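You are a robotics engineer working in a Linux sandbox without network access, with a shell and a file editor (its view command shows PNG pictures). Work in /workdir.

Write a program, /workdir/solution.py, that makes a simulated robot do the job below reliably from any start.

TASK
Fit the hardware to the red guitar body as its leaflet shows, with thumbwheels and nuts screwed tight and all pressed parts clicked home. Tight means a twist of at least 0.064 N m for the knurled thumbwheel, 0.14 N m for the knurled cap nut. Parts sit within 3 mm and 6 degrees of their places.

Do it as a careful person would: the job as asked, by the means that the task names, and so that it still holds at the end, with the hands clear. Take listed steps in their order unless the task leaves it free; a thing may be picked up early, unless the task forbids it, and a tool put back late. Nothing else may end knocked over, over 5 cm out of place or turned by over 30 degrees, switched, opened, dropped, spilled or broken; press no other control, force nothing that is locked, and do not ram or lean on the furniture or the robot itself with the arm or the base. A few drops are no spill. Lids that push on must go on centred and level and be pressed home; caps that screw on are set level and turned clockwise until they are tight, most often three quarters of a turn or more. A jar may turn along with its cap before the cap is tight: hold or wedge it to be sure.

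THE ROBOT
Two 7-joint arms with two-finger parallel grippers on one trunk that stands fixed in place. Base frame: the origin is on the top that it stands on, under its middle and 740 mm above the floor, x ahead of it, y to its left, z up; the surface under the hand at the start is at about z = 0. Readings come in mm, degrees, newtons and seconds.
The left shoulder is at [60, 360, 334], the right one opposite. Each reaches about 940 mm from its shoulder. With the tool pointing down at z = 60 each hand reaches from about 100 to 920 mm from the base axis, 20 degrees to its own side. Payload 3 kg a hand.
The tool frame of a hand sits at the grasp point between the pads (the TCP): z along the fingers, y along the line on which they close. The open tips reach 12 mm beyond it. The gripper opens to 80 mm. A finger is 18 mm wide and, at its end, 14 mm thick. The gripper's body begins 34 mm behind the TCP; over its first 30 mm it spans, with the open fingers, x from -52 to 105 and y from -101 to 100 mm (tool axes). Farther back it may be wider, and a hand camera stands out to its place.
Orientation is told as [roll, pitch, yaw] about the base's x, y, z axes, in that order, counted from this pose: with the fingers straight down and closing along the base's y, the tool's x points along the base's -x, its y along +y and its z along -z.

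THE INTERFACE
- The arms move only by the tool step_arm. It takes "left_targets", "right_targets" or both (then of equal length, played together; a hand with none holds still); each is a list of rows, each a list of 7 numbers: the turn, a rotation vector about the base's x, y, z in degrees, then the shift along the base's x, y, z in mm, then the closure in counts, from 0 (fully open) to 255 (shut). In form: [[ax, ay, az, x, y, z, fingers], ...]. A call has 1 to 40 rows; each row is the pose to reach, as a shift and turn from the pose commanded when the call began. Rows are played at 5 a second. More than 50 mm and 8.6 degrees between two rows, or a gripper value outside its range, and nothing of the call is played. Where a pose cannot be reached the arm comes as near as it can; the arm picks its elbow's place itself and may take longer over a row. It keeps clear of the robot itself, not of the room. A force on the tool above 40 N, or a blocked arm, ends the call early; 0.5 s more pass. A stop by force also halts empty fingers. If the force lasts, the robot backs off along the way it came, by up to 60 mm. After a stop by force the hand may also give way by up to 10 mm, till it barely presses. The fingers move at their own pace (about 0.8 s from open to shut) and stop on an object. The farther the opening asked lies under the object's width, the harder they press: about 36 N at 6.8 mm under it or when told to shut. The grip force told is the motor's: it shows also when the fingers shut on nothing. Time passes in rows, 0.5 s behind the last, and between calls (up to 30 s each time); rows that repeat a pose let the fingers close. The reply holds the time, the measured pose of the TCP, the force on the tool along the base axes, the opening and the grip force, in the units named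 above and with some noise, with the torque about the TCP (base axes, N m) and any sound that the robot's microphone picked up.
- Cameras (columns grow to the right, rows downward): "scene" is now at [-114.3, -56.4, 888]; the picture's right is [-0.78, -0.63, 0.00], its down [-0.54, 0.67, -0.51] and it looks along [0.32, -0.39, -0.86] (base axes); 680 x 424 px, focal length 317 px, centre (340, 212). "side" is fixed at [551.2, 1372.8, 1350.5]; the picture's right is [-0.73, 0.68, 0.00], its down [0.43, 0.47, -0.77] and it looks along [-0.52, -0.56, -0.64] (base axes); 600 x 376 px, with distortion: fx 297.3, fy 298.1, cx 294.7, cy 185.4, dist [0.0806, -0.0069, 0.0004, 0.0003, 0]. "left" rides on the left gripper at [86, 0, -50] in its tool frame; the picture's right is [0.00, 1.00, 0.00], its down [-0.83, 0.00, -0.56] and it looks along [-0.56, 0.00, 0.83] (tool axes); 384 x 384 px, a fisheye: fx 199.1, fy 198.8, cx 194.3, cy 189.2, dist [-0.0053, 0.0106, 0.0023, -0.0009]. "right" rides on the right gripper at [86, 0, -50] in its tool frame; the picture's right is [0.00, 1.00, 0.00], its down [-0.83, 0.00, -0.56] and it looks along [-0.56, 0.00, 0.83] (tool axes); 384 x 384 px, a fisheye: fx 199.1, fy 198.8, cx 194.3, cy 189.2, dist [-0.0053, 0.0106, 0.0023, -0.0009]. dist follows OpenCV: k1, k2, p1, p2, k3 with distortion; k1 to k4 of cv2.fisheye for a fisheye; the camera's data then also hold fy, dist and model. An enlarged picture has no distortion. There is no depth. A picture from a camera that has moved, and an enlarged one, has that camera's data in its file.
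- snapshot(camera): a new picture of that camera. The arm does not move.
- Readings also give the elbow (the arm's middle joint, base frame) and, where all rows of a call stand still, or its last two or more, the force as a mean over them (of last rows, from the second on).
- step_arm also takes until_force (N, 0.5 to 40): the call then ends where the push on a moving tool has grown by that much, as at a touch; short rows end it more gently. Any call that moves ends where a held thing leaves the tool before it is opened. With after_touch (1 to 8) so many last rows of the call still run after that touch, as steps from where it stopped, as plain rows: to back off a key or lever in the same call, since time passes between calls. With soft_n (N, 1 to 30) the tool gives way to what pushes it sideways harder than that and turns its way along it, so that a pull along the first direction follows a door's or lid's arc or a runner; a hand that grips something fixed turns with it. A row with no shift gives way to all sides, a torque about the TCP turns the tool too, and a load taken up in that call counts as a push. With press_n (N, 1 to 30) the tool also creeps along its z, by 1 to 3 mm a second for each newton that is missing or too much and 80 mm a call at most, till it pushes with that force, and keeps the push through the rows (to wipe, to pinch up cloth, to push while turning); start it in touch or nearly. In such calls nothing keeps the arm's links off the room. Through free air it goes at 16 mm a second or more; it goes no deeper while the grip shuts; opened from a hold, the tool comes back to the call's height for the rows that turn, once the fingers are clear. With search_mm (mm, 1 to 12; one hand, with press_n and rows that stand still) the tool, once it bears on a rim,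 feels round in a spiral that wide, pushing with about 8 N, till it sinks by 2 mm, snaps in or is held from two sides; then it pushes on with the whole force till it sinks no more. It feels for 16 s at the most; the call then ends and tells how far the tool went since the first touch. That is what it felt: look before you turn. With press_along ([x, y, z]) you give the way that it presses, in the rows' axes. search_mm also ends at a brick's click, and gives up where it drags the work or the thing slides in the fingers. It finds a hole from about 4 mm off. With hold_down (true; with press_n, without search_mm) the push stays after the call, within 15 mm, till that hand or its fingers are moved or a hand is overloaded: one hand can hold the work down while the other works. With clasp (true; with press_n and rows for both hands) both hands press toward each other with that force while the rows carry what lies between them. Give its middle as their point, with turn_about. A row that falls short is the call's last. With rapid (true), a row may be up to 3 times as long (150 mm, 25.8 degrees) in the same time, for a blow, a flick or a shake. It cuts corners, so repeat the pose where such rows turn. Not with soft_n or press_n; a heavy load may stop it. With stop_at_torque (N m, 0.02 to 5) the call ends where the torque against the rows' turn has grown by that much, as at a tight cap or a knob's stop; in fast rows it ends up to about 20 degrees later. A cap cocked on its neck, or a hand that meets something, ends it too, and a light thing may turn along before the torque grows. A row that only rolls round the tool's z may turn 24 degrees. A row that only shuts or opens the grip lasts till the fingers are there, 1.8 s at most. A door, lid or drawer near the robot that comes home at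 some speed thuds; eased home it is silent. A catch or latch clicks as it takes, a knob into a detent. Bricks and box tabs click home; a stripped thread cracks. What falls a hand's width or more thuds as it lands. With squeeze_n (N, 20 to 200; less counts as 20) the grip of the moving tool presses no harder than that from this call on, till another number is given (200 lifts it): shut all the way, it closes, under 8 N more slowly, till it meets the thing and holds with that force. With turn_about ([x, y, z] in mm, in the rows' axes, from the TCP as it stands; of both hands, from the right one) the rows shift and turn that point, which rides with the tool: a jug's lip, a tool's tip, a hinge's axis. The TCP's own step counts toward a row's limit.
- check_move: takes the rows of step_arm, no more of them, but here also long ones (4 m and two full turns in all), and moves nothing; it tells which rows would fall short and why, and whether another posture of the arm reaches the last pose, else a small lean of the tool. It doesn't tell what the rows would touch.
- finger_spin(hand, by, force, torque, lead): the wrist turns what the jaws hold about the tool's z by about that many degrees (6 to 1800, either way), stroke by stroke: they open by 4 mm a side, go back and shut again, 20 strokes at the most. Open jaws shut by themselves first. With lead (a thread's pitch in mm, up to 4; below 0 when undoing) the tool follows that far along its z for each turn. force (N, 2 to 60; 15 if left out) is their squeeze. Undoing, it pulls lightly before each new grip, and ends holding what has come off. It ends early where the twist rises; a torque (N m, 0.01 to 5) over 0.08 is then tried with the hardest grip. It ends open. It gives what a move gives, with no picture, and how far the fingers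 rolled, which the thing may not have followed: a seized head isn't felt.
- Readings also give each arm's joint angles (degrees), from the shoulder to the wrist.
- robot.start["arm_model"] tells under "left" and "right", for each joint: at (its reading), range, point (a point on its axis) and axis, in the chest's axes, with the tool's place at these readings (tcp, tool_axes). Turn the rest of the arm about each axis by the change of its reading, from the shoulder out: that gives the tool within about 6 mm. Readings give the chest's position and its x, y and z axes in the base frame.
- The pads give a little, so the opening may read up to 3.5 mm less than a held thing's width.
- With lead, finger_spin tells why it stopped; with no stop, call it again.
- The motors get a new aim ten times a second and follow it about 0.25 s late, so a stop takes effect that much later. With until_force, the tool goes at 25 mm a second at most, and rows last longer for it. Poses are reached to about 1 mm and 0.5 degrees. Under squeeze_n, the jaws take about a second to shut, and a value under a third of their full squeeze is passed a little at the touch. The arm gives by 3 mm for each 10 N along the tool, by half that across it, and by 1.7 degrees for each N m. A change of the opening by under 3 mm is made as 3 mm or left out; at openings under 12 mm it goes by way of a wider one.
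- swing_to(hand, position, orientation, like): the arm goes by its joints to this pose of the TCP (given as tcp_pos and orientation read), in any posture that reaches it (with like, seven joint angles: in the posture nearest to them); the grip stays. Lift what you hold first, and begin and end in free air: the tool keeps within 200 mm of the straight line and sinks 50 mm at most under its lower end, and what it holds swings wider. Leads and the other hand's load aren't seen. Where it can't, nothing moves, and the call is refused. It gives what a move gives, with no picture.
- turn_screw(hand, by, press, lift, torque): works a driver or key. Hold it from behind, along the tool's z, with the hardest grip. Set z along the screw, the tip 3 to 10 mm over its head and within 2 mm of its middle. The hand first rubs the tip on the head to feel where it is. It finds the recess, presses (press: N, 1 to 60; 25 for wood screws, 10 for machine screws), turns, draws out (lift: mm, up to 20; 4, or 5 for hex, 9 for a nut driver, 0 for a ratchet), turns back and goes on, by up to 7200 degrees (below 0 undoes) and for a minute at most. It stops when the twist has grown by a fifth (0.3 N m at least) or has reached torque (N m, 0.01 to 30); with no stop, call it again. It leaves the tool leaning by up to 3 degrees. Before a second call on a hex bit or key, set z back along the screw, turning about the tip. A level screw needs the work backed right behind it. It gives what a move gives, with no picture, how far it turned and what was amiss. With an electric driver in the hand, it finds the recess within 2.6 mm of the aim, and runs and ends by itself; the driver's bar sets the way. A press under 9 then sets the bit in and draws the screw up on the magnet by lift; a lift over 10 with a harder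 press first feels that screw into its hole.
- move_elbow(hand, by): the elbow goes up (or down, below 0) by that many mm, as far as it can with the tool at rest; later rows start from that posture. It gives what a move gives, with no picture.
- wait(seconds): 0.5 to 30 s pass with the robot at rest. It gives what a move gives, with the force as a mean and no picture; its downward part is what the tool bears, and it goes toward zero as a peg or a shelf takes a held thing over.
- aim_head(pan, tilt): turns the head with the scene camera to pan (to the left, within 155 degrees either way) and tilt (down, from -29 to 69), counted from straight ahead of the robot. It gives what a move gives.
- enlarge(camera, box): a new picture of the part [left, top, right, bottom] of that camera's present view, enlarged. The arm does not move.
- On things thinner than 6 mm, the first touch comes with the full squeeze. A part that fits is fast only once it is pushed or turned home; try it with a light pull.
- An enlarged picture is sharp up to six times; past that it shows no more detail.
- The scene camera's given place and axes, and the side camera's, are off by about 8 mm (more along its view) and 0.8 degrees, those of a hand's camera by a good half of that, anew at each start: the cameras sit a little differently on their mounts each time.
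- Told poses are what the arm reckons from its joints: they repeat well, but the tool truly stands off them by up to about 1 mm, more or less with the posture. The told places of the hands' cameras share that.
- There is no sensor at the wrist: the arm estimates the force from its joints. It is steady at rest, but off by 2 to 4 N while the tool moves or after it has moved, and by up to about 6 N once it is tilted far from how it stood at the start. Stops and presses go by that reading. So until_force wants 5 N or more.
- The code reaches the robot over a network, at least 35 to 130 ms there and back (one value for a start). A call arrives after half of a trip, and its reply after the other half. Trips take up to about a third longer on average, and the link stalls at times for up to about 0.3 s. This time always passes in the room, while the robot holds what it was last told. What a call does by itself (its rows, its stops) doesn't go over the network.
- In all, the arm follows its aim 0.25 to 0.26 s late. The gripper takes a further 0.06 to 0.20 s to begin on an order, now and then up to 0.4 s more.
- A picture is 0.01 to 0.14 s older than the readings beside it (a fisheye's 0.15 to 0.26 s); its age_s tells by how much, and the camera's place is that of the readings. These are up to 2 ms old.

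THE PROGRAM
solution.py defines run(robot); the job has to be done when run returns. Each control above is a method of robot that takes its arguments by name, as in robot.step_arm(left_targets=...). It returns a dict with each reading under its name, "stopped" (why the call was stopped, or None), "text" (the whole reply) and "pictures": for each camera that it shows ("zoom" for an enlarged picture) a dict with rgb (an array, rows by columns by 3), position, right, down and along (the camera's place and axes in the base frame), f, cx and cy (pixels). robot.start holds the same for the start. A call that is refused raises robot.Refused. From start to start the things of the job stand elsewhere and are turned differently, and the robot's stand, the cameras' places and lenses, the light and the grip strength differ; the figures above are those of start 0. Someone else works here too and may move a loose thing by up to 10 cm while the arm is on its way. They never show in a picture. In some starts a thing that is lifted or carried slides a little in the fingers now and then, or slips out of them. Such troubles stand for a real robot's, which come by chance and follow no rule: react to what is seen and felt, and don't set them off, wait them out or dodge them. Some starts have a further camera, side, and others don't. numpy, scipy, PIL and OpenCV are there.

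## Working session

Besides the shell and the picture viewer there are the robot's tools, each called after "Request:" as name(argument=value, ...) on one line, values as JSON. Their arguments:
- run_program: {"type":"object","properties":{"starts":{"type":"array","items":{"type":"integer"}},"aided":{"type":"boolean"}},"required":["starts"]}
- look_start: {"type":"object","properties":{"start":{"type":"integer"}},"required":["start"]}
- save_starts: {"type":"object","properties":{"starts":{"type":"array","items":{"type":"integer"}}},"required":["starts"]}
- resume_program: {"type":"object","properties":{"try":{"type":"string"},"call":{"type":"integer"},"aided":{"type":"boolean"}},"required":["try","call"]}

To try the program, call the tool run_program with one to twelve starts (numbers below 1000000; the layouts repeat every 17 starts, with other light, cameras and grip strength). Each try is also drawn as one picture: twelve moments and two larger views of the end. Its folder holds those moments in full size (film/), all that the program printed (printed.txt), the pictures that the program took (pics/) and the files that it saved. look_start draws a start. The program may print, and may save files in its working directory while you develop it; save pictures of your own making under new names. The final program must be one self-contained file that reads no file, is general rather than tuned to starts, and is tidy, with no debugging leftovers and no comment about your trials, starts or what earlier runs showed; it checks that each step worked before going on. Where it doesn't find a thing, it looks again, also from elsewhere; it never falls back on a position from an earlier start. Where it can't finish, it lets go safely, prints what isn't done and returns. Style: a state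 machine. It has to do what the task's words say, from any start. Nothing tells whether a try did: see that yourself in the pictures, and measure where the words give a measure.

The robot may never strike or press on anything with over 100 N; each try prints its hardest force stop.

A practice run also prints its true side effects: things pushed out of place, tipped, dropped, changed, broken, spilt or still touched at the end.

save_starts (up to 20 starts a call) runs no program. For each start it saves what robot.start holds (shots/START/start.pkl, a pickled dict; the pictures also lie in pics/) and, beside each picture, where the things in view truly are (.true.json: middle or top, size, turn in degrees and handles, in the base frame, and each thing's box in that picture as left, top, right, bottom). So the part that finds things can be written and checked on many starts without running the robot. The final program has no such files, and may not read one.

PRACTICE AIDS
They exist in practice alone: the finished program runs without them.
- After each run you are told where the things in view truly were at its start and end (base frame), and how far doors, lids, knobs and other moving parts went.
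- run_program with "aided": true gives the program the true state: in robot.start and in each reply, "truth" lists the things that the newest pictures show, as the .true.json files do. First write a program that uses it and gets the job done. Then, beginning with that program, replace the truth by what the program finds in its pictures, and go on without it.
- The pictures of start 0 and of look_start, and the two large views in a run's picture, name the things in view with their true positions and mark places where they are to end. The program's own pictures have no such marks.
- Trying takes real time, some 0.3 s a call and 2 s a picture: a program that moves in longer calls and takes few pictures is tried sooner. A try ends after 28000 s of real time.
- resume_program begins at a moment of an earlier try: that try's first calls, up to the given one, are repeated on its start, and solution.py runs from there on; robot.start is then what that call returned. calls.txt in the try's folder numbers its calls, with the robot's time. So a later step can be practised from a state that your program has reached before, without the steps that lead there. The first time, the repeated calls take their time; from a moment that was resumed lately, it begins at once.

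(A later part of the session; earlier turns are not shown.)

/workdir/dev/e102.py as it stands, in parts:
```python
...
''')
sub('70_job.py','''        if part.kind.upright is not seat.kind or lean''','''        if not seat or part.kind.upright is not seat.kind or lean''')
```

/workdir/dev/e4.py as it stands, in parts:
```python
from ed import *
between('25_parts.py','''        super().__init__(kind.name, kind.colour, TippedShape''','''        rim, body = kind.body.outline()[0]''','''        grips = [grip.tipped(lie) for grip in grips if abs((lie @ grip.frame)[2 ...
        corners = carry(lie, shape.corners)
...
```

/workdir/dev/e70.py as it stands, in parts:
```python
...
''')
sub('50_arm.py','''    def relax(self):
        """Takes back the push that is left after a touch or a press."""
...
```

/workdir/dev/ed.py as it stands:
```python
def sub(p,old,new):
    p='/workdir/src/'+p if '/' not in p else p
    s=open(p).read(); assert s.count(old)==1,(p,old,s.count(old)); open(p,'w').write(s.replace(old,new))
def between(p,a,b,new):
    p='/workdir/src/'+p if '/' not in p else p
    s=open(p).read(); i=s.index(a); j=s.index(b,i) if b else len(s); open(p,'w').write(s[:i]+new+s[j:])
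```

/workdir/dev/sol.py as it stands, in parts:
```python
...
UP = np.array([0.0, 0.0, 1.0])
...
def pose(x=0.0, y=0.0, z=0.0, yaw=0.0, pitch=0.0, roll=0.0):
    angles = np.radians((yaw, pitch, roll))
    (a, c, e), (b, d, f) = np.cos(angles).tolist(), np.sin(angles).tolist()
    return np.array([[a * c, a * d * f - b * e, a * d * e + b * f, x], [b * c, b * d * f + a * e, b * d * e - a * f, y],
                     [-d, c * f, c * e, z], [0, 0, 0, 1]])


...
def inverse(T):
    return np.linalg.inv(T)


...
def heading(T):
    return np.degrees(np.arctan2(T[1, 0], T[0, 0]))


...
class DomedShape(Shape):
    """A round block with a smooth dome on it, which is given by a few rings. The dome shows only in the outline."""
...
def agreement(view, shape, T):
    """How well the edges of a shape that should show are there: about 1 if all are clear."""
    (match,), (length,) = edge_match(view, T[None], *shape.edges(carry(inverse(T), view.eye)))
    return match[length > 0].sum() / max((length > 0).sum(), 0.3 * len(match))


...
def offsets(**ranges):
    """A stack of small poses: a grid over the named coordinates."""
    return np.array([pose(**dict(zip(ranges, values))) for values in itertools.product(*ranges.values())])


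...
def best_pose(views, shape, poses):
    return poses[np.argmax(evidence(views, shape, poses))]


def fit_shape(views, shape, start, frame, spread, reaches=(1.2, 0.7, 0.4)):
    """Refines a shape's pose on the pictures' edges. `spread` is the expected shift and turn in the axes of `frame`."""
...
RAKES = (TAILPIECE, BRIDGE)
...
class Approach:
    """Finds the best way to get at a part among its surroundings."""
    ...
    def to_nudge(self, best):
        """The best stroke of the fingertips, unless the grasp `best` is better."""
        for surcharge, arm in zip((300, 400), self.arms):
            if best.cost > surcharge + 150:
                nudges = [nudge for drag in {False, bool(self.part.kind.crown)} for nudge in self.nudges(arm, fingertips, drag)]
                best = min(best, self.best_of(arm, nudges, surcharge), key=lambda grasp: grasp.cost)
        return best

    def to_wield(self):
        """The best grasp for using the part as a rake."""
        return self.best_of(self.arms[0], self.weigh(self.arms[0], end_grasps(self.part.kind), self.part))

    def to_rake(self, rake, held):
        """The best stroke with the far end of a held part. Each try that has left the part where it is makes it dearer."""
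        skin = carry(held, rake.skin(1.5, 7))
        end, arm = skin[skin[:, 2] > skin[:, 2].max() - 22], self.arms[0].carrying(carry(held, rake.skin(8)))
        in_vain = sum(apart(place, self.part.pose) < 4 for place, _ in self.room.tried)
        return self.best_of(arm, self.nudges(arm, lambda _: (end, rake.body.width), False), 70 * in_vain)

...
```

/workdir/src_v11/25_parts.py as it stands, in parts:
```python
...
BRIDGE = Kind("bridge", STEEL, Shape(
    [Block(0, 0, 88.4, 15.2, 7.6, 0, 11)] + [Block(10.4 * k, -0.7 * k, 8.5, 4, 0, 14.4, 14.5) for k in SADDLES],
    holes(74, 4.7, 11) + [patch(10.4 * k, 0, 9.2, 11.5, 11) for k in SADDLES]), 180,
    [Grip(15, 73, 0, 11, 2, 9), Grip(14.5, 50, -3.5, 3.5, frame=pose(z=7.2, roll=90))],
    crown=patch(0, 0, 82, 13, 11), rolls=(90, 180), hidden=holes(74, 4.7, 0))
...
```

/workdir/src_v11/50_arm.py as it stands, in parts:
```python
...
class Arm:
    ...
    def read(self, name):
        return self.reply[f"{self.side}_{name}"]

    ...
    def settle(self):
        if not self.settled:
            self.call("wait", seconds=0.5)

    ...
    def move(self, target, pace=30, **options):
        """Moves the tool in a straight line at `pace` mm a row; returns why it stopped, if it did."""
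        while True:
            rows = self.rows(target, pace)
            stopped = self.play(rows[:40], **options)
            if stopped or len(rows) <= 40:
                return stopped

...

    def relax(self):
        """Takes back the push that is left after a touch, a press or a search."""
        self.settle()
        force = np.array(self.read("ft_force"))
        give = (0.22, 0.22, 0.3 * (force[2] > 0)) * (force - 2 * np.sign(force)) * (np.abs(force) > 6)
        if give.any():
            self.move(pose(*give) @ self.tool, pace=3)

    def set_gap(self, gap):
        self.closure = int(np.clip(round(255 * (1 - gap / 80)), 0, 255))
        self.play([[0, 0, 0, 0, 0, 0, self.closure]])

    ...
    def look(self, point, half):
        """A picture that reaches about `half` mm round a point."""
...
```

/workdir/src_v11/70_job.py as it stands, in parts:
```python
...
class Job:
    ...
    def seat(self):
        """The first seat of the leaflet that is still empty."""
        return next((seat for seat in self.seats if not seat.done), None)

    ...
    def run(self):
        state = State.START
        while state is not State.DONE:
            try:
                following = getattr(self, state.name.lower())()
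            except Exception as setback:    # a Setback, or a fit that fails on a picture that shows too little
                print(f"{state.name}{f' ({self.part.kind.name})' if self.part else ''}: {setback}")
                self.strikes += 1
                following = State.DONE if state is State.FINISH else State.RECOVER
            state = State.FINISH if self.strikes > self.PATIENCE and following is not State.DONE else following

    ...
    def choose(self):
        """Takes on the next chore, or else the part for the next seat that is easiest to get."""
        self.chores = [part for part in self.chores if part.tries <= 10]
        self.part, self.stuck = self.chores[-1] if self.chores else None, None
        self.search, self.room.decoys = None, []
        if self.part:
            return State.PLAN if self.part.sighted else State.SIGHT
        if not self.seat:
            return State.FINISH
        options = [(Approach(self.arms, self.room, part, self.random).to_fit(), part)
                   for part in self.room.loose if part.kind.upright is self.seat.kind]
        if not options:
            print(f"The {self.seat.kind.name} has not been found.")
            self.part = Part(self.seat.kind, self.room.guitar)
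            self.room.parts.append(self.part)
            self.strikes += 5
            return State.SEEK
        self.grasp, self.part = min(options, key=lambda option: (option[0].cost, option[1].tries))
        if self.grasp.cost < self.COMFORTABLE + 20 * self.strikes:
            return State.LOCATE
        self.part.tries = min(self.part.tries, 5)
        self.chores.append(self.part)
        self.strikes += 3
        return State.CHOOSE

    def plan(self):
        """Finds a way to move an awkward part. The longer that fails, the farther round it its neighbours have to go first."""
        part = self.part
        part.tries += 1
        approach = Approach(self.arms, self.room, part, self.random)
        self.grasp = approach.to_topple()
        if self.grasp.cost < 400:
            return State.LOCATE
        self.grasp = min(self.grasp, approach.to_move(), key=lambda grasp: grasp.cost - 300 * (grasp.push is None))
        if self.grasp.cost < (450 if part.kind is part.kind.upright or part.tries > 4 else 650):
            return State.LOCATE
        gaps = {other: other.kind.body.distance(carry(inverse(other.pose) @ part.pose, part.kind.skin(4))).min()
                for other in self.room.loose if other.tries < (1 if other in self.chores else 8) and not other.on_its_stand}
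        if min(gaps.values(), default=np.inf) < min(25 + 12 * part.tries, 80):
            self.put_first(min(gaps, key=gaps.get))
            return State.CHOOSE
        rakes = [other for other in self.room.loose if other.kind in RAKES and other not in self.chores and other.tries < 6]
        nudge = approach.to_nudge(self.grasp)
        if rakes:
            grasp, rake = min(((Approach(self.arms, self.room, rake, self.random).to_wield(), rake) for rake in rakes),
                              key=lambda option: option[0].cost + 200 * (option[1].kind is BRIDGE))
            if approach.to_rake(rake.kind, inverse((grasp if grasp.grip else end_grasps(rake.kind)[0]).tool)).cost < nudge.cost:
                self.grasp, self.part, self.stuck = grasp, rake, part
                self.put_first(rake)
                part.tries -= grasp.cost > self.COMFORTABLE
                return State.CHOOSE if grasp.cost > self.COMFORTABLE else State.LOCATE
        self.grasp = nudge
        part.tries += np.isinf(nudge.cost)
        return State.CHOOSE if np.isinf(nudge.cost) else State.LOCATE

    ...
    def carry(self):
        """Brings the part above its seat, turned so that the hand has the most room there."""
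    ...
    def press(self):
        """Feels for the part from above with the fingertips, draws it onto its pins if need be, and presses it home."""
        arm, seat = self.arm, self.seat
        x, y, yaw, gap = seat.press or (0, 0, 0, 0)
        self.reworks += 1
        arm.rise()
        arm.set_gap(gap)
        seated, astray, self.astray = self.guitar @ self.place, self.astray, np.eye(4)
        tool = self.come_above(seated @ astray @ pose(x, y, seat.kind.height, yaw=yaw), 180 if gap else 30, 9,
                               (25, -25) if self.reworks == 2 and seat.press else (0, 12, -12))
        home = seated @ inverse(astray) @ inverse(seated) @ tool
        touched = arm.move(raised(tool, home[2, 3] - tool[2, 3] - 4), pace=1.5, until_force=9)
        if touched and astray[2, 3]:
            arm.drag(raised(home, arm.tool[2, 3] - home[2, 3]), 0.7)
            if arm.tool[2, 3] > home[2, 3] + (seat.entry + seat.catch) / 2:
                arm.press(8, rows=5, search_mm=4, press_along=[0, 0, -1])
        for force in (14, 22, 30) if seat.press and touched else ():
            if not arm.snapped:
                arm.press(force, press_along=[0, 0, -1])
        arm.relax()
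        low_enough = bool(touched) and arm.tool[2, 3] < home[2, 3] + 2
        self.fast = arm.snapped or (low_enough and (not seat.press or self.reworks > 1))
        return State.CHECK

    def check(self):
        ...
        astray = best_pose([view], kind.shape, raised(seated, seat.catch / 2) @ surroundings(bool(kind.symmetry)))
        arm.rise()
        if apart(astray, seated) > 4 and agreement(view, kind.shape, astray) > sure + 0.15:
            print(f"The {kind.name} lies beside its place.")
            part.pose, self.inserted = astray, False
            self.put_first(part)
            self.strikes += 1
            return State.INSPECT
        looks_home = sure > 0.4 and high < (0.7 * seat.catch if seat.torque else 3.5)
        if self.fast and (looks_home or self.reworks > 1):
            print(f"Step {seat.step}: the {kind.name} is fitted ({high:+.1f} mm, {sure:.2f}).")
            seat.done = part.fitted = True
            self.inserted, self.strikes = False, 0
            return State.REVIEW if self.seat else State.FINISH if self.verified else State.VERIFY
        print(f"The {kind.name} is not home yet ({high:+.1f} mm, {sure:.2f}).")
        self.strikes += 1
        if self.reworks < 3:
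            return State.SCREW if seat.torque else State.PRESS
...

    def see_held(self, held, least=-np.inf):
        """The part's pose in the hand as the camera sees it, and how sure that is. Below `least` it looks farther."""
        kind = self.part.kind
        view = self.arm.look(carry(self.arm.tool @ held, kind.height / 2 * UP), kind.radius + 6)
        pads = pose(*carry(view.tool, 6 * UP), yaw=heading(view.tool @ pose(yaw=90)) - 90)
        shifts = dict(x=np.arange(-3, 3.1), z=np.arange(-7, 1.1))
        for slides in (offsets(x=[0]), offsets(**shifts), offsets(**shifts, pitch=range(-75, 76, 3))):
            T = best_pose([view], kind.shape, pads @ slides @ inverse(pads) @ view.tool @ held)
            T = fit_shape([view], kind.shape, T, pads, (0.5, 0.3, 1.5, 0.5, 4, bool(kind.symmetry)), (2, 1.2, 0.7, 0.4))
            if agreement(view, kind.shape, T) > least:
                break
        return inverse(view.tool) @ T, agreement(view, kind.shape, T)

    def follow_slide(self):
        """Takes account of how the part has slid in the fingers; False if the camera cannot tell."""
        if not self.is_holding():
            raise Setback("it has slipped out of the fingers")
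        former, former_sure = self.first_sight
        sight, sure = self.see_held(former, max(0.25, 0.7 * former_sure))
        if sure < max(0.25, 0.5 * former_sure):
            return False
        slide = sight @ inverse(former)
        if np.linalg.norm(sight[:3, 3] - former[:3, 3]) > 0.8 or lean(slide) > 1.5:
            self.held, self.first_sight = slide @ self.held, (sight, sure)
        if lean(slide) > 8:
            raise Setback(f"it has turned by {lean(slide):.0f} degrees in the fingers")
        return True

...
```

```bash
cd /workdir; cat src/20_shape.py
```

```text
# ---------------------------------------------------------------------------------- shapes

@dataclass
class Block:
    """An upright prism over a rectangle with rounded corners. With foot == top it is a flat outline."""
    x: float
    y: float
    length: float
    width: float
    corner: float
    foot: float
    top: float

    def outline(self, spacing=2.0):
        """Points round the block and their outward normals."""
        a, b, r = self.length / 2 - self.corner, self.width / 2 - self.corner, self.corner
        points, normals = [], []
        for quarter in range(4):
            turn = pose(yaw=90 * quarter)[:2, :2]
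            count = max(0, int(2 * b / spacing))
            side = np.c_[np.full(count, a + r), (2 * (np.arange(count) + 0.5) / max(count, 1) - 1) * b]
            steps = max(3, int(np.pi * r / 2 / spacing)) if r else 0
            angle = (np.arange(steps) + 0.5) * np.pi / 2 / max(steps, 1)
            arc = np.c_[np.cos(angle), np.sin(angle)]
            points.append(np.r_[side, arc * r + (a, b)] @ turn.T)
            normals.append(np.r_[np.tile((1, 0), (count, 1)), arc] @ turn.T)
            a, b = b, a
        return np.vstack(points) + (self.x, self.y), np.vstack(normals)

    def distance(self, points):
        """Distance from the outline, seen from above; below zero inside it."""
        dx = np.abs(points[..., 0] - self.x) - (self.length / 2 - self.corner)
        dy = np.abs(points[..., 1] - self.y) - (self.width / 2 - self.corner)
        return np.hypot(np.maximum(dx, 0), np.maximum(dy, 0)) + np.minimum(np.maximum(dx, dy), 0) - self.corner

    def tangent_points(self, eye):
        """Where the block's upright sides turn away from an eye."""
        rim, _ = self.outline(0.4)
        middle = np.array([self.x, self.y]) - eye[:2]
        if self.distance(eye) < 20:
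            return []
        sideways = unit(rim - eye[:2]) @ (middle[::-1] * (-1, 1))
        return rim[[sideways.argmin(), sideways.argmax()]]

    def holds(self, points):
        return (self.distance(points) < -0.2) & (points[..., 2] > self.foot) & (points[..., 2] < self.top - 0.2)


@dataclass
class Plate(Block):
    """A block with a free outline, given counterclockwise."""
    corners: tuple = ()

    def outline(self, spacing=2.0):
        points, tangents = spaced(self.corners, spacing)
        return points, tangents[:, ::-1] * (1, -1)


def spaced(corners, spacing):
    """Points along a closed line through the corners, and the line's directions there."""
    points, tangents = [], []
    for a, b in zip(corners, np.roll(corners, -1, 0)):
        count = max(1, round(np.linalg.norm(b - a) / spacing))
        points.append(a + (np.arange(count)[:, None] + 0.5) / count * (b - a))
        tangents.append(np.tile(unit(b - a), (count, 1)))
    return np.vstack(points), np.vstack(tangents)


def disc(x, y, diameter, foot, top=None):
    return Block(x, y, diameter, diameter, diameter / 2, foot, foot if top is None else top)


def patch(x, y, length, width, z):
    return Block(x, y, length, width, 0, z, z)


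def at_height(points, z):
    return np.c_[points, np.full(len(points), float(z))]


def box_skin(low, high, spacing):
    """Points on the faces of a box."""
    axes = [np.linspace(a, b, int(np.ceil((b - a) / spacing)) + 1) for a, b in zip(low, high)]
    points = np.stack(np.meshgrid(*axes), -1).reshape(-1, 3)
    return points[((points == low) | (points == high)).any(1)]


def hand_boxes(gap):
    """The gripper's body, its camera and, last, its fingers, as boxes in the tool frame."""
    boxes = [((-14, -93, -40), (14, 93, -34)), ((-20, -102, -160), (20, 102, -40)), ((-32, -45, -115), (32, 45, -75)),
             ((-52, -18, -90), (-20, 18, -45)), ((20, -14, -100), (105, 14, -58)), ((72, -14, -85), (95, 14, -48.7))]
    for half_width, inner, outer, back, front in ((9, 0, 14.5, -6, 12), (9, 8, 20, -14, -6), (10, 10, 27, -34, -14)):
        boxes.append(((-half_width, gap / 2 + inner, back), (half_width, gap / 2 + outer, front)))
        boxes.append(((-half_width, -gap / 2 - outer, back), (half_width, -gap / 2 - inner, front)))
    return np.array(boxes, float)


@cache
def hand_skin():
    """Points on one shut finger, and on those faces of the hand and the wrist that may meet something."""
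    boxes = hand_boxes(0)
    body = [box_skin(np.maximum(low, (-200, -200, high[2] - 25)), high, 13) for low, high in boxes[:-6]]
    wrist = [at_height(disc(0, 0, 100, 0).outline(15)[0], z) for z in (-110, -160, -210)]
    return np.vstack([box_skin(low, high, 6.1) for low, high in boxes[-6::2]]), np.vstack(body + wrist)


@dataclass
class Shape:
    """A rigid thing: solid blocks, and marks (holes, dots) on them. Its origin lies under its middle."""
    blocks: list
    marks: list = field(default_factory=list)

    def __post_init__(self):
        self.outlines = [(block, *block.outline(max(1.0, min(block.length, block.width, 30) / 12)))
                         for block in self.blocks + self.marks]

    @cached_property
    def corners(self):
        """Points on the upper and lower rims of all its blocks and marks."""
        return np.vstack([at_height(rim[::2], z) for block, rim, _ in self.outlines for z in {block.foot, block.top}])

    def hides(self, points, eye):
        rays = points[:, None] + np.geomspace(0.6, 90, 30)[:, None] * unit(eye - points)[:, None]
        return np.any([block.holds(rays).any(1) for block in self.blocks] or [np.zeros(len(points))], 0)

    def edges(self, eye):
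        """Points and tangents of the edges that an eye sees, all in the shape's own frame."""
        points, tangents = [], []
        for block, rim, normals in self.outlines:
            along, facing = at_height(normals[:, ::-1] * (-1, 1), 0), dot(eye[:2] - rim, normals) > 0
            for z in {block.foot, block.top}:
                in_view = facing | (z == block.top < eye[2]) | (z == block.foot > eye[2])
                points.append(at_height(rim[in_view], z))
                tangents.append(along[in_view])
            steep = eye[2] > 0.5 * np.hypot(*eye[:2])
            if block.top - block.foot > 3 and (block.corner > 3 or not steep):
                for spot in block.tangent_points(eye):
                    points.append(np.array([(*spot, z) for z in np.arange(block.foot + 1, block.top - 0.9, 1.2)]))
                    tangents.append(np.tile(UP, (len(points[-1]), 1)))
        points, tangents = np.vstack(points), np.vstack(tangents)
        hidden = self.hides(points, eye)
        return points[~hidden], tangents[~hidden]


class DomedShape(Shape):
    """A round block with a smooth dome on it, which is given by a few rings. The dome shows only in the outline."""

    def __init__(self, block, rings, marks):
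        super().__init__([block], rings + marks)
        self.ends = Shape([], marks + [disc(0, 0, block.width, 0)]).outlines

    def edges(self, eye):
        rays = unit(self.corners - eye)
        flat = rays @ np.linalg.svd(eye[None])[2][1:].T
        hull = self.corners[cv2.convexHull(np.float32(flat), returnPoints=False)[:, 0]]
        points, tangents = spaced(hull, max(1, self.blocks[0].width / 12))
        for mark, rim, normals in self.ends:
            if (eye[2] - mark.top) * (mark.top - 1) > 0:
                shown = (dot(eye[:2] - rim, normals) > 0) | (mark.width < self.blocks[0].width)
                points = np.r_[points, at_height(rim[shown], mark.top)]
                tangents = np.r_[tangents, at_height(normals[shown, ::-1] * (-1, 1), 0)]
        return points, tangents


class TippedShape(Shape):
    """A shape that lies in the pose `lie`. Its edges are the true ones; its only block is a box round it."""

    def __init__(self, box, shape, lie):
        super().__init__([box])
        self.shape, self.lie = shape, lie

    def hides(self, points, eye):
        return self.shape.hides(carry(inverse(self.lie), points), carry(inverse(self.lie), eye))

    def edges(self, eye):
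        points, tangents = self.shape.edges(carry(inverse(self.lie), eye))
        return carry(self.lie, points), tangents @ self.lie[:3, :3].T


@dataclass
class Assembly:
    """Shapes that stand on a common floor, and screens that may hide them, each with its pose."""
    members: list
    screens: list

    def edges(self, eye):
        found = [(T, *shape.edges(carry(inverse(T), eye))) for shape, T in self.members]
        points = np.vstack([carry(T, points) for T, points, _ in found])
        tangents = np.vstack([tangents @ T[:3, :3].T for T, _, tangents in found])
        shown = points[:, 2] > -0.1
        for shape, T in self.members + self.screens:
            shown[shown] = ~shape.hides(carry(inverse(T), points[shown]), carry(inverse(T), eye))
        return points[shown], tangents[shown]
```

```bash
cd /workdir/dev; cat > e12.py <<'E'
from ed import *
between('50_arm.py','    def relax(self):','    def set_gap(','''    def relax(self):
        """Takes back the push that is left after a touch, a press or a search: in short steps, so as never to pull."""
        for _ in range(2):
            self.settle()
            force = np.array(self.read("ft_force"))
            give = (0.15, 0.15, 0.16 * (force[2] > 0)) * (force - 2 * np.sign(force)) * (np.abs(force) > 6)
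            if give.any():
                self.move(pose(*give) @ self.tool, pace=3)

''')
sub('70_job.py','''        looks_home = sure > 0.4 and high < (0.7 * seat.catch if seat.torque else 3.5)
''','''        looks_home = sure > 0.4 and high < (0.7 * seat.catch if seat.torque else 0.4 * seat.catch if seat.press else 3.5)
''')
sub('70_job.py','''        self.strikes += 1
        if self.reworks < 3:
''','''        self.strikes, arm.snapped = self.strikes + 1, False
        if self.reworks < 3:
''')
sub('70_job.py','(low_enough and (not seat.press or self.reworks > 1))','(low_enough and (self.fast or not seat.press or self.reworks > 1))')
between('70_job.py','    def see_held(','    def follow_slide(','''    def see_held(self, held, least=-np.inf):
        """The part's pose in the hand as the camera sees it, and how sure that is. Below `least` it looks farther."""
        kind, shape, sights = self.part.kind, self.part.kind.side_shape, []
        view = self.arm.look(carry(self.arm.tool @ held, kind.height / 2 * UP), kind.radius + 6)
        pads = pose(*carry(view.tool, 6 * UP), yaw=heading(view.tool @ pose(yaw=90)) - 90)
        shifts = dict(x=np.arange(-3, 3.1), z=np.arange(-7, 1.1))
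        for slides in (offsets(x=[0]), offsets(**shifts), offsets(**shifts, pitch=range(-75, 76, 3))):
            T = best_pose([view], shape, pads @ slides @ inverse(pads) @ view.tool @ held)
            T = fit_shape([view], shape, T, pads, (0.5, 0.3, 1.5, 0.5, 4, bool(kind.symmetry)), (2, 1.2, 0.7, 0.4))
            sights.append((inverse(view.tool) @ T, agreement(view, shape, T)))
            if sights[-1][1] > least:
                break
        return sights[np.argmax([sure - 0.1 * width for width, (_, sure) in enumerate(sights)])]

''')
sub('25_parts.py','''    @cached_property
    def probes(self):
''','''    @cached_property
    def side_shape(self):
        """The shape as it shows from the side."""
        return DomedShape(self.body, self.dome, self.shape.marks) if self.dome else self.shape

    @cached_property
    def probes(self):
''')
between('70_job.py','        rakes = [other for other in self.room.loose if other.kind in RAKES','            if approach.to_rake(rake.kind','''        rakes = [(Approach(self.arms, self.room, other, self.random).to_wield(), other)
                 for other in self.room.loose if other.kind in RAKES and other not in self.chores]
        rakes = [(grasp, rake) for grasp, rake in rakes if grasp.cost < self.COMFORTABLE or rake.tries < 10]
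        nudge = approach.to_nudge(self.grasp)
        if rakes:
            grasp, rake = min(rakes, key=lambda option: option[0].cost + 200 * (option[1].kind is BRIDGE))
''')
sub('70_job.py','if part.tries <= 10]','if part.tries <= 14]')
E
python3 e12.py; cd ..; python3 dev/build.py; python3 dev/ubd.py; python3 dev/lint.py | grep -v "unused local"; time python3 dev/t65.py 2>&1 | tail -5; awk 'length>130' dev/sol.py; diff src_v11/70_job.py src/70_job.py
```

```text
attr? WALL_AHEAD
State.CHECK 63 True
The thumbwheel is not home yet (+2.1 mm, 0.12).
State.SCREW
State.CHECK
State.CHECK
184c184
<         self.chores = [part for part in self.chores if part.tries <= 10]
---
>         self.chores = [part for part in self.chores if part.tries <= 14]
223c223,225
<         rakes = [other for other in self.room.loose if other.kind in RAKES and other not in self.chores and other.tries < 6]
---
>         rakes = [(Approach(self.arms, self.room, other, self.random).to_wield(), other)
>                  for other in self.room.loose if other.kind in RAKES and other not in self.chores]
>         rakes = [(grasp, rake) for grasp, rake in rakes if grasp.cost < self.COMFORTABLE or rake.tries < 10]
226,227c228
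<             grasp, rake = min(((Approach(self.arms, self.room, rake, self.random).to_wield(), rake) for rake in rakes),
<                               key=lambda option: option[0].cost + 200 * (option[1].kind is BRIDGE))
---
>             grasp, rake = min(rakes, key=lambda option: option[0].cost + 200 * (option[1].kind is BRIDGE))
424c425
<         self.fast = arm.snapped or (low_enough and (not seat.press or self.reworks > 1))
---
>         self.fast = arm.snapped or (low_enough and (self.fast or not seat.press or self.reworks > 1))
447c448
<         looks_home = sure > 0.4 and high < (0.7 * seat.catch if seat.torque else 3.5)
---
>         looks_home = sure > 0.4 and high < (0.7 * seat.catch if seat.torque else 0.4 * seat.catch if seat.press else 3.5)
454c455
<         self.strikes += 1
---
>         self.strikes, arm.snapped = self.strikes + 1, False
673c674
<         kind = self.part.kind
---
>         kind, shape, sights = self.part.kind, self.part.kind.side_shape, []
678,680c679,682
<             T = best_pose([view], kind.shape, pads @ slides @ inverse(pads) @ view.tool @ held)
<             T = fit_shape([view], kind.shape, T, pads, (0.5, 0.3, 1.5, 0.5, 4, bool(kind.symmetry)), (2, 1.2, 0.7, 0.4))
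<             if agreement(view, kind.shape, T) > least:
---
>             T = best_pose([view], shape, pads @ slides @ inverse(pads) @ view.tool @ held)
>             T = fit_shape([view], shape, T, pads, (0.5, 0.3, 1.5, 0.5, 4, bool(kind.symmetry)), (2, 1.2, 0.7, 0.4))
>             sights.append((inverse(view.tool) @ T, agreement(view, shape, T)))
>             if sights[-1][1] > least:
682c684
<         return inverse(view.tool) @ T, agreement(view, kind.shape, T)
---
>         return sights[np.argmax([sure - 0.1 * width for width, (_, sure) in enumerate(sights)])]
real	0m2.905s
user	0m2.562s
sys	0m0.360s
```

```bash
cd /workdir; cat src/45_search.py
```

```text
# ---------------------------------------------------------------------------------- finding parts

# Plain shapes match more easily by chance; glare dulls the edges of the gold pickup.
LEAST_SCORE = {TAILPIECE: 0.7, THUMBWHEEL: 0.7, CAP_NUT: 0.62, PICKGUARD: 0.8, RING: 0.65, GOLD_PICKUP: 0.37}


def least_score(kind):
    return LEAST_SCORE.get(kind, 0.45)


def colour_miss(tints, colour):
    """How far tints are from a colour; 1 is as far as the light usually takes it. Glare bleaches gold."""
    miss = np.linalg.norm((tints - np.float32(colour)) / np.float32((0.45, 0.1, 0.15)), axis=-1)
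    return np.minimum(miss, 1.2 + 0.4 * colour_miss(tints, GLARE)) if colour is GOLD else miss


def draw_plan(views, grid):
    """The bench from above, in two channels of edges and three of tints. Steep views count most."""
    total, cell = np.zeros((*grid.shape[:2], 6), np.float32), grid[1, 0, 0] - grid[0, 0, 0]
    for view in views:
        cells = 8 * np.argwhere(view.shows(grid[::8, ::8]))
        if len(cells):
            window = tuple(slice(max(low - 8, 0), high + 9) for low, high in zip(cells.min(0), cells.max(0)))
            pixels, blur = view.project(grid[window]), max(0.1, 0.5 * cell * view.f / view.eye[2] - 0.6)
            share = pick(cv2.erode(view.open, np.ones((3, 3))), pixels) * unit(view.eye - grid[window])[..., 2:] ** 8
            edges = edge_field(pick(cv2.GaussianBlur(view.tones, (0, 0), blur), pixels), 1.5)
            total[window] += share * np.dstack([edges, pick(view.tints, pixels), np.ones_like(share)])
    return total[..., :5] / (total[..., 5:] + 0.01)


def plan_cell(kind):
    return 1.5 if not kind.upright.symmetry else 2 if kind.body.width < 20 else 3


@cache
def stencils(kind, cell):
    """For each turn of a part, the directions of its main edges and the places of its colour in a plan."""
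    points, tangents = kind.main_edges
    half, made = int(np.hypot(kind.body.length, kind.body.width) / 2 / cell) + 4, []
    for yaw in np.arange(0, kind.symmetry or 1, 70 * cell / kind.radius):
        edge, inner = (np.round(carry(pose(yaw=yaw), spots) / cell).astype(int) + half for spots in (points, kind.probes))
        x, y, _ = carry(pose(yaw=yaw), tangents).T
        stencil = np.zeros((2 * half + 1, 2 * half + 1, 3), np.float32)
        np.add.at(stencil[..., :2], (edge[:, 0], edge[:, 1]), np.c_[x * x - y * y, -2 * x * y] / len(x))
        np.add.at(stencil[..., 2], (inner[:, 0], inner[:, 1]), 0.5 / len(inner))
        made.append((yaw, stencil))
    return made


def likely_poses(kind, cell, grid, plan, free, count):
    """The poses, seen from above, at which a plan suits a part best."""
    layers = np.dstack([plan[..., :2], np.exp(-colour_miss(plan[..., 2:], kind.colour) ** 2 / 4)])
    layers = cv2.copyMakeBorder(layers, *[len(stencils(kind, cell)[0][1]) // 2] * 4, cv2.BORDER_CONSTANT)
    best, yaws = np.zeros(free.shape, np.float32), np.zeros(free.shape)
    for yaw, stencil in stencils(kind, cell):
        match = cv2.matchTemplate(layers, stencil, cv2.TM_CCORR) * free
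        yaws[match > best], best = yaw, np.maximum(match, best)
    peaks = np.argwhere((best > 0.25) & (best == cv2.dilate(best, np.ones((9, 9)))))
    peaks = sorted(map(tuple, peaks), key=lambda peak: -best[peak])[:count]
    return [pose(*grid[peak][:2], yaw=yaws[peak]) for peak in peaks]


def colour_penalty(views, kind, T):
    """What a part's score loses if it has the wrong colour in every view. On the guitar, metal mirrors the lacquer."""
    misses = []
    for view in views:
        spots = carry(T, kind.probes[~kind.shape.hides(kind.probes, carry(inverse(T), view.eye))])
        if len(spots) > 4 and view.shows(spots).sum() > 4:
            tint = np.median(view.sample(view.tints, spots)[view.shows(spots)], 0)
            mirrored = np.clip(tint[1] - kind.colour[1], 0, 0.7) * (T[2, 3] > OFF_THE_BENCH and kind.colour in (GOLD, STEEL))
            misses.append(colour_miss(tint - mirrored * np.array(MIRRORED_LACQUER), kind.colour))
    return 0.2 * max(0, min(misses, default=9) - 0.9) ** 2


def examine(views, kind, T):
    """Refines a part's pose on the views that show it best, and scores it."""
    worth = [view.shows(carry(T, kind.probes)).mean() * unit(view.eye - T[:3, 3])[2] for view in views]
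    views = [views[k] for k in np.argsort(worth)[:-4:-1] if worth[k] > 0.35]
    if colour_penalty(views, kind, T) > 1.5:
        return Part(kind, T)
    steps, floor, stereo = np.arange(-3, 3.1), T[2, 3], len(views) > 1
    perches = np.array([0, THUMBWHEEL.height] if kind in (SWITCH, JACK) and stereo else [0])   # a flange can hide a wheel
    turns = steps[::2] * 30 / kind.radius if kind.symmetry else [0]
    T = best_pose(views, kind.shape, T @ offsets(x=steps, y=steps, z=perches, yaw=turns))
    T = fit_shape(views, kind.shape, T, T, (1.5, 1.5, 0.5 * stereo, 0, 0, 2 * bool(kind.symmetry)), (1.5, 1.5))
    score = np.sort([agreement(view, kind.shape, T) for view in views])[-2:].mean() - colour_penalty(views, kind, T)
    T[2, 3] = min(floor + perches, key=lambda z: abs(z - T[2, 3]))
    return Part(kind, T, score)


def find_parts(views, room, centre, half, wanted, floors=(), leniency=0.0):
    """Sightings in a rectangle of the bench, where such parts are laid out or else at the heights `floors`."""
    def level(search):
        kind, floor = search
        return plan_cell(kind), 4 * round((floor + np.median(kind.main_edges[0][:, 2]) + 1) / 4), floor > OFF_THE_BENCH

    bench_views, found = [view.without(room.guitar_outline) for view in views], []
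    searches = sorted(((kind, floor) for kind in wanted for floor in floors or [kind.rest]), key=level)
    for (cell, z, on_guitar), alike in itertools.groupby(searches, level):
        showing, grid = views if on_guitar else bench_views, ground_grid(centre, half, cell, z)
        plan, free = draw_plan(showing, grid), room.is_free(grid, on_guitar * GUITAR_TOP)
        found += [examine(showing, kind, raised(T, floor)) for kind, floor in alike
                  for T in likely_poses(kind, cell, grid, plan, free, 2 * wanted[kind] + 2)]
    return [part for part in found if part.score > least_score(part.kind) - leniency]


def fit_freely(views, coarse, form, T, random):
    """The pose near T, at any height and tilt, that suits close views best. The first view is from above."""
    middle = T @ pose(z=form.height / 2)
    ray, best = carry(inverse(middle), views[0].eye), np.zeros((1, 6))
    for narrowing, count in ((1, 1201), (0.5, 401), (0.35, 401), (0.2, 401)):
        spread = narrowing * np.array([1.2, 1.2, 6, 12, 12, 2 + 60 / form.radius])
        values = np.resize(best, (count, 6)) + spread * random.normal(size=(count, 6))
        values[::3, 3:5], values[count // 2] = best[0, 3:5], best[0]
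        moves = np.tile(np.eye(4), (count, 1, 1))
        moves[:, :3, :3] = Rotation.from_rotvec(values[:, 3:], degrees=True).as_matrix()
        moves[:, :3, 3] = values[:, :3] * (1, 1, 0) + values[:, 2:3] * unit(ray)
        poses = middle @ moves @ inverse(middle) @ T
        order = np.argsort(-evidence(coarse, form.shape, poses))
        best = values[order[:12]]
    return fit_shape(views, form.shape, poses[order[0]], middle, (2, 2, 2, 5, 5, 5), (2, 1.2, 0.7, 0.7))


def study(views, room, part, random):
    """A sighting that tells how a part lies, from close views: in which form, or how it leans on something."""
    kind, floor = part.kind.upright, part.pose[2, 3]
    views = views if floor > OFF_THE_BENCH else [view.without(room.guitar_outline) for view in views]
    coarse, starts = [view.shrunk(max(1, view.scale(part.pose[:3, 3]) / 0.9)) for view in views], [(part.kind, part.pose)]
    cell = float(np.clip(round(kind.radius / 18, 1), 1, 3))
    for form in kind.forms:
        grid = ground_grid(part.pose[:2, 3], 1.5 * kind.radius + 32, cell, floor + np.median(form.main_edges[0][:, 2]))
        near = np.linalg.norm(grid[..., :2] - part.pose[:2, 3], axis=-1) < 15 + 0.5 * kind.radius
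        yaws = range(0, form.symmetry or 1, 90 if abs(form.body.length - form.body.width) < 8 else 180)
        starts += [(form, raised(T, floor) @ pose(yaw=yaw))
                   for T in likely_poses(form, cell, grid, draw_plan(views[:1], grid), near, 2) for yaw in yaws]
    fits = [(form, fit_freely(views, coarse, form, T, random)) for form, T in starts]
    weights = [evidence(views, form.shape, T[None], expected=0.4)[0] for form, T in fits]
    resting = [form_of(kind, T @ form.lie)[0] in kind.forms for form, T in fits]
    form, T = fits[np.argmax(weights + 0.15 * np.abs(weights) * resting)]
    score = np.sort([agreement(view, form.shape, T) for view in views])[-2:].mean() - colour_penalty(views, form, T)
    form, T = form_of(kind, T @ form.lie)
    T[2, 3] = next((z for z in (0, kind.rest, GUITAR_TOP) if abs(z - T[2, 3]) < 2.5), max(T[2, 3], 0))
    return Part(form, T, score, sighted=True)


def overlap(a, b):
    """Whether two sightings claim the same spot."""
    def inside(a, b):
        return (b.kind.body.distance(carry(inverse(b.pose) @ a.pose, a.kind.probes)) < 0).mean()
    return max(inside(a, b), inside(b, a)) > 0.15


def merit(sighting, known):
    """By how much a sighting of a lost part is better than it needs to be; it loses where other things are known to be."""
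    doubts = [0]
    for other in known:
        below, above = sorted((sighting, other), key=lambda part: part.pose[2, 3])
        rise = above.pose[2, 3] - below.pose[2, 3]
        if other.kind.upright is sighting.kind.upright and apart(other.pose, sighting.pose) < 8 + 0.6 * rise:
            return -np.inf
        doubts.append(0.25 * (overlap(sighting, other) and rise < below.kind.height - 4))
    return sighting.score - least_score(sighting.kind) - max(doubts)


def sift(sightings, wanted, known):
    """The surest sightings that can all be true beside the known parts."""
    parts = []
    for part in sorted(sightings, key=lambda part: -part.score):
        if (sum(other.kind.upright is part.kind.upright for other in parts) < wanted[part.kind.upright]
                and not any(overlap(part, other) for other in parts + known)):
            parts.append(part)
    return parts


class Overview:
    """A picture round a point that can be taken again from the same posture, to see what has changed since."""

    def __init__(self, arm, point, half):
        self.posture, self.point, self.half, self.room = arm.arrival, point, half, arm.room
        self.view, self.parts = arm.look(point, half), [replace(part) for part in arm.room.parts]
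        self.over_guitar = encloses(self.room.guitar_outline, pose(*point))

    def novelty(self, view):
        """Where a later view shows something else, other than the bare mat or lacquer."""
        before, corners = self.view, ground_grid(self.point[:2], 100, 200, self.point[2]).reshape(-1, 3)
        warp = cv2.getPerspectiveTransform(np.float32(before.project(corners)), np.float32(view.project(corners)))
        old, shown = (cv2.warpPerspective(image, warp, view.open.shape) for image in (np.float32(before.rgb), before.open))
        exposure = np.median((old + 1) / (view.rgb + np.float32(1)))
        old, new = (cv2.GaussianBlur(np.log(np.minimum(image, 245 * min(1, exposure)) + 40), (0, 0), 1.2)
                    for image in (old, exposure * view.rgb))
        change = np.maximum(new - cv2.dilate(old, None), cv2.erode(old, None) - new).max(2)
        shown &= view.open if self.over_guitar else view.without(self.room.guitar_outline).open
        _, red, yellow = np.moveaxis(view.tints, 2, 0)
        bare = (np.hypot(red, yellow) < 0.09) | (red > 0.8 + 0.7 * yellow)
        return ((change > 0.08) & ~bare) * cv2.erode(shown, None, iterations=3)

    def leads(self, view, lost):
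        """Guesses at where a lost part lies, one for each new thing in a later view, scored by its size and colour."""
        def moved(parts, others):
            return [part for part in parts if not any(np.abs(part.pose - other.pose).max() < 2 for other in others)]

        kind, now, scale = lost.kind.upright, [part for part in self.room.parts if part is not lost], view.scale(self.point)
        new = self.novelty(view) & ~silhouettes(view, moved(now, self.parts))
        new = cv2.morphologyEx(new, cv2.MORPH_OPEN, np.ones((3, 3)))
        vacated = silhouettes(view, [part for part in moved(self.parts, now) if part.kind.upright is not kind])
        count, labels = cv2.connectedComponents(cv2.dilate(new, None, iterations=4))
        for pixels in (np.argwhere((labels == label) & (new > 0))[:, ::-1] for label in range(1, count)):
            if len(pixels) > 20 * scale ** 2:
                middle, sides, _ = cv2.minAreaRect(pixels)
                rays = view.at_heights(pixels[::1 + len(pixels) // 150], np.arange(90, -1, -1.0) + kind.height / 2)
                free = Relief(self.room, rays[0, -1], lost, cell=1).distance(rays - kind.height / 2 * UP)
                floor = np.percentile(90 - np.argmax(free <= 0, 1), 70)
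                size = min(1, len(pixels) / scale ** 2 / (0.3 * kind.body.length * min(kind.body.width, 2 * kind.height)))
                size *= min(1, (2 * max(kind.radius, 0.6 * kind.height) + 12) * scale / max(sides)) ** 2
                colour = np.exp(-np.percentile(colour_miss(pick(view.tints, pixels), kind.colour), 30) ** 2 / 8)
                score = size * (0.4 + 0.6 * colour) * (1 - 0.6 * pick(vacated, pixels).mean()) * (floor < 88)
                yield Part(kind, pose(*view.at_heights([middle], [floor + kind.height / 2])[0, 0, :2], floor), score)


def silhouettes(view, parts):
    """The pixels that parts cover, with a margin."""
    mask = np.zeros_like(view.open)
    for part in parts:
        pixels = np.round(view.project(carry(part.pose, part.kind.shape.corners)).clip(-1e4, 1e4)).astype(np.int32)
        cv2.fillConvexPoly(mask, cv2.convexHull(pixels), 1)
    return cv2.dilate(mask, None, iterations=4)


def find_clutter(views, room, centre, half):
    """The outlines of what else stands on the bench. A stand ends just under the parts that rest on it."""
    grid = ground_grid(centre, half, 1.5, 12)
    tints = cv2.GaussianBlur(draw_plan([view.without(room.guitar_outline) for view in views], grid)[..., 2:], (0, 0), 1.5)
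    free = room.is_free(grid, 0, foot_radius=150) & (room.distance(grid + 60 * UP) > 45) & (grid[..., 0] > 0)
    for part in room.parts:
        if not part.kind.rest:
            free &= part.kind.body.distance(carry(inverse(part.pose), grid)) > 4
    free = cv2.erode(free.astype(np.uint8), np.ones((7, 7)))
    things = cv2.morphologyEx(free * ((tints[..., 1] > 0.14) | (tints[..., 2] < -0.2)), cv2.MORPH_OPEN, np.ones((13, 13)))
    outlines = []
    for contour in cv2.findContours(things, cv2.RETR_EXTERNAL, cv2.CHAIN_APPROX_SIMPLE)[0]:
        columns, rows = cv2.convexHull(contour)[:, 0].T
        outline = grid[rows, columns, :2]
        rests = [part.kind.rest - 4.5 for part in room.parts if encloses(outline, part.pose)]
        outlines.append(at_height(outline, min(rests, default=30)))
    return outlines
```

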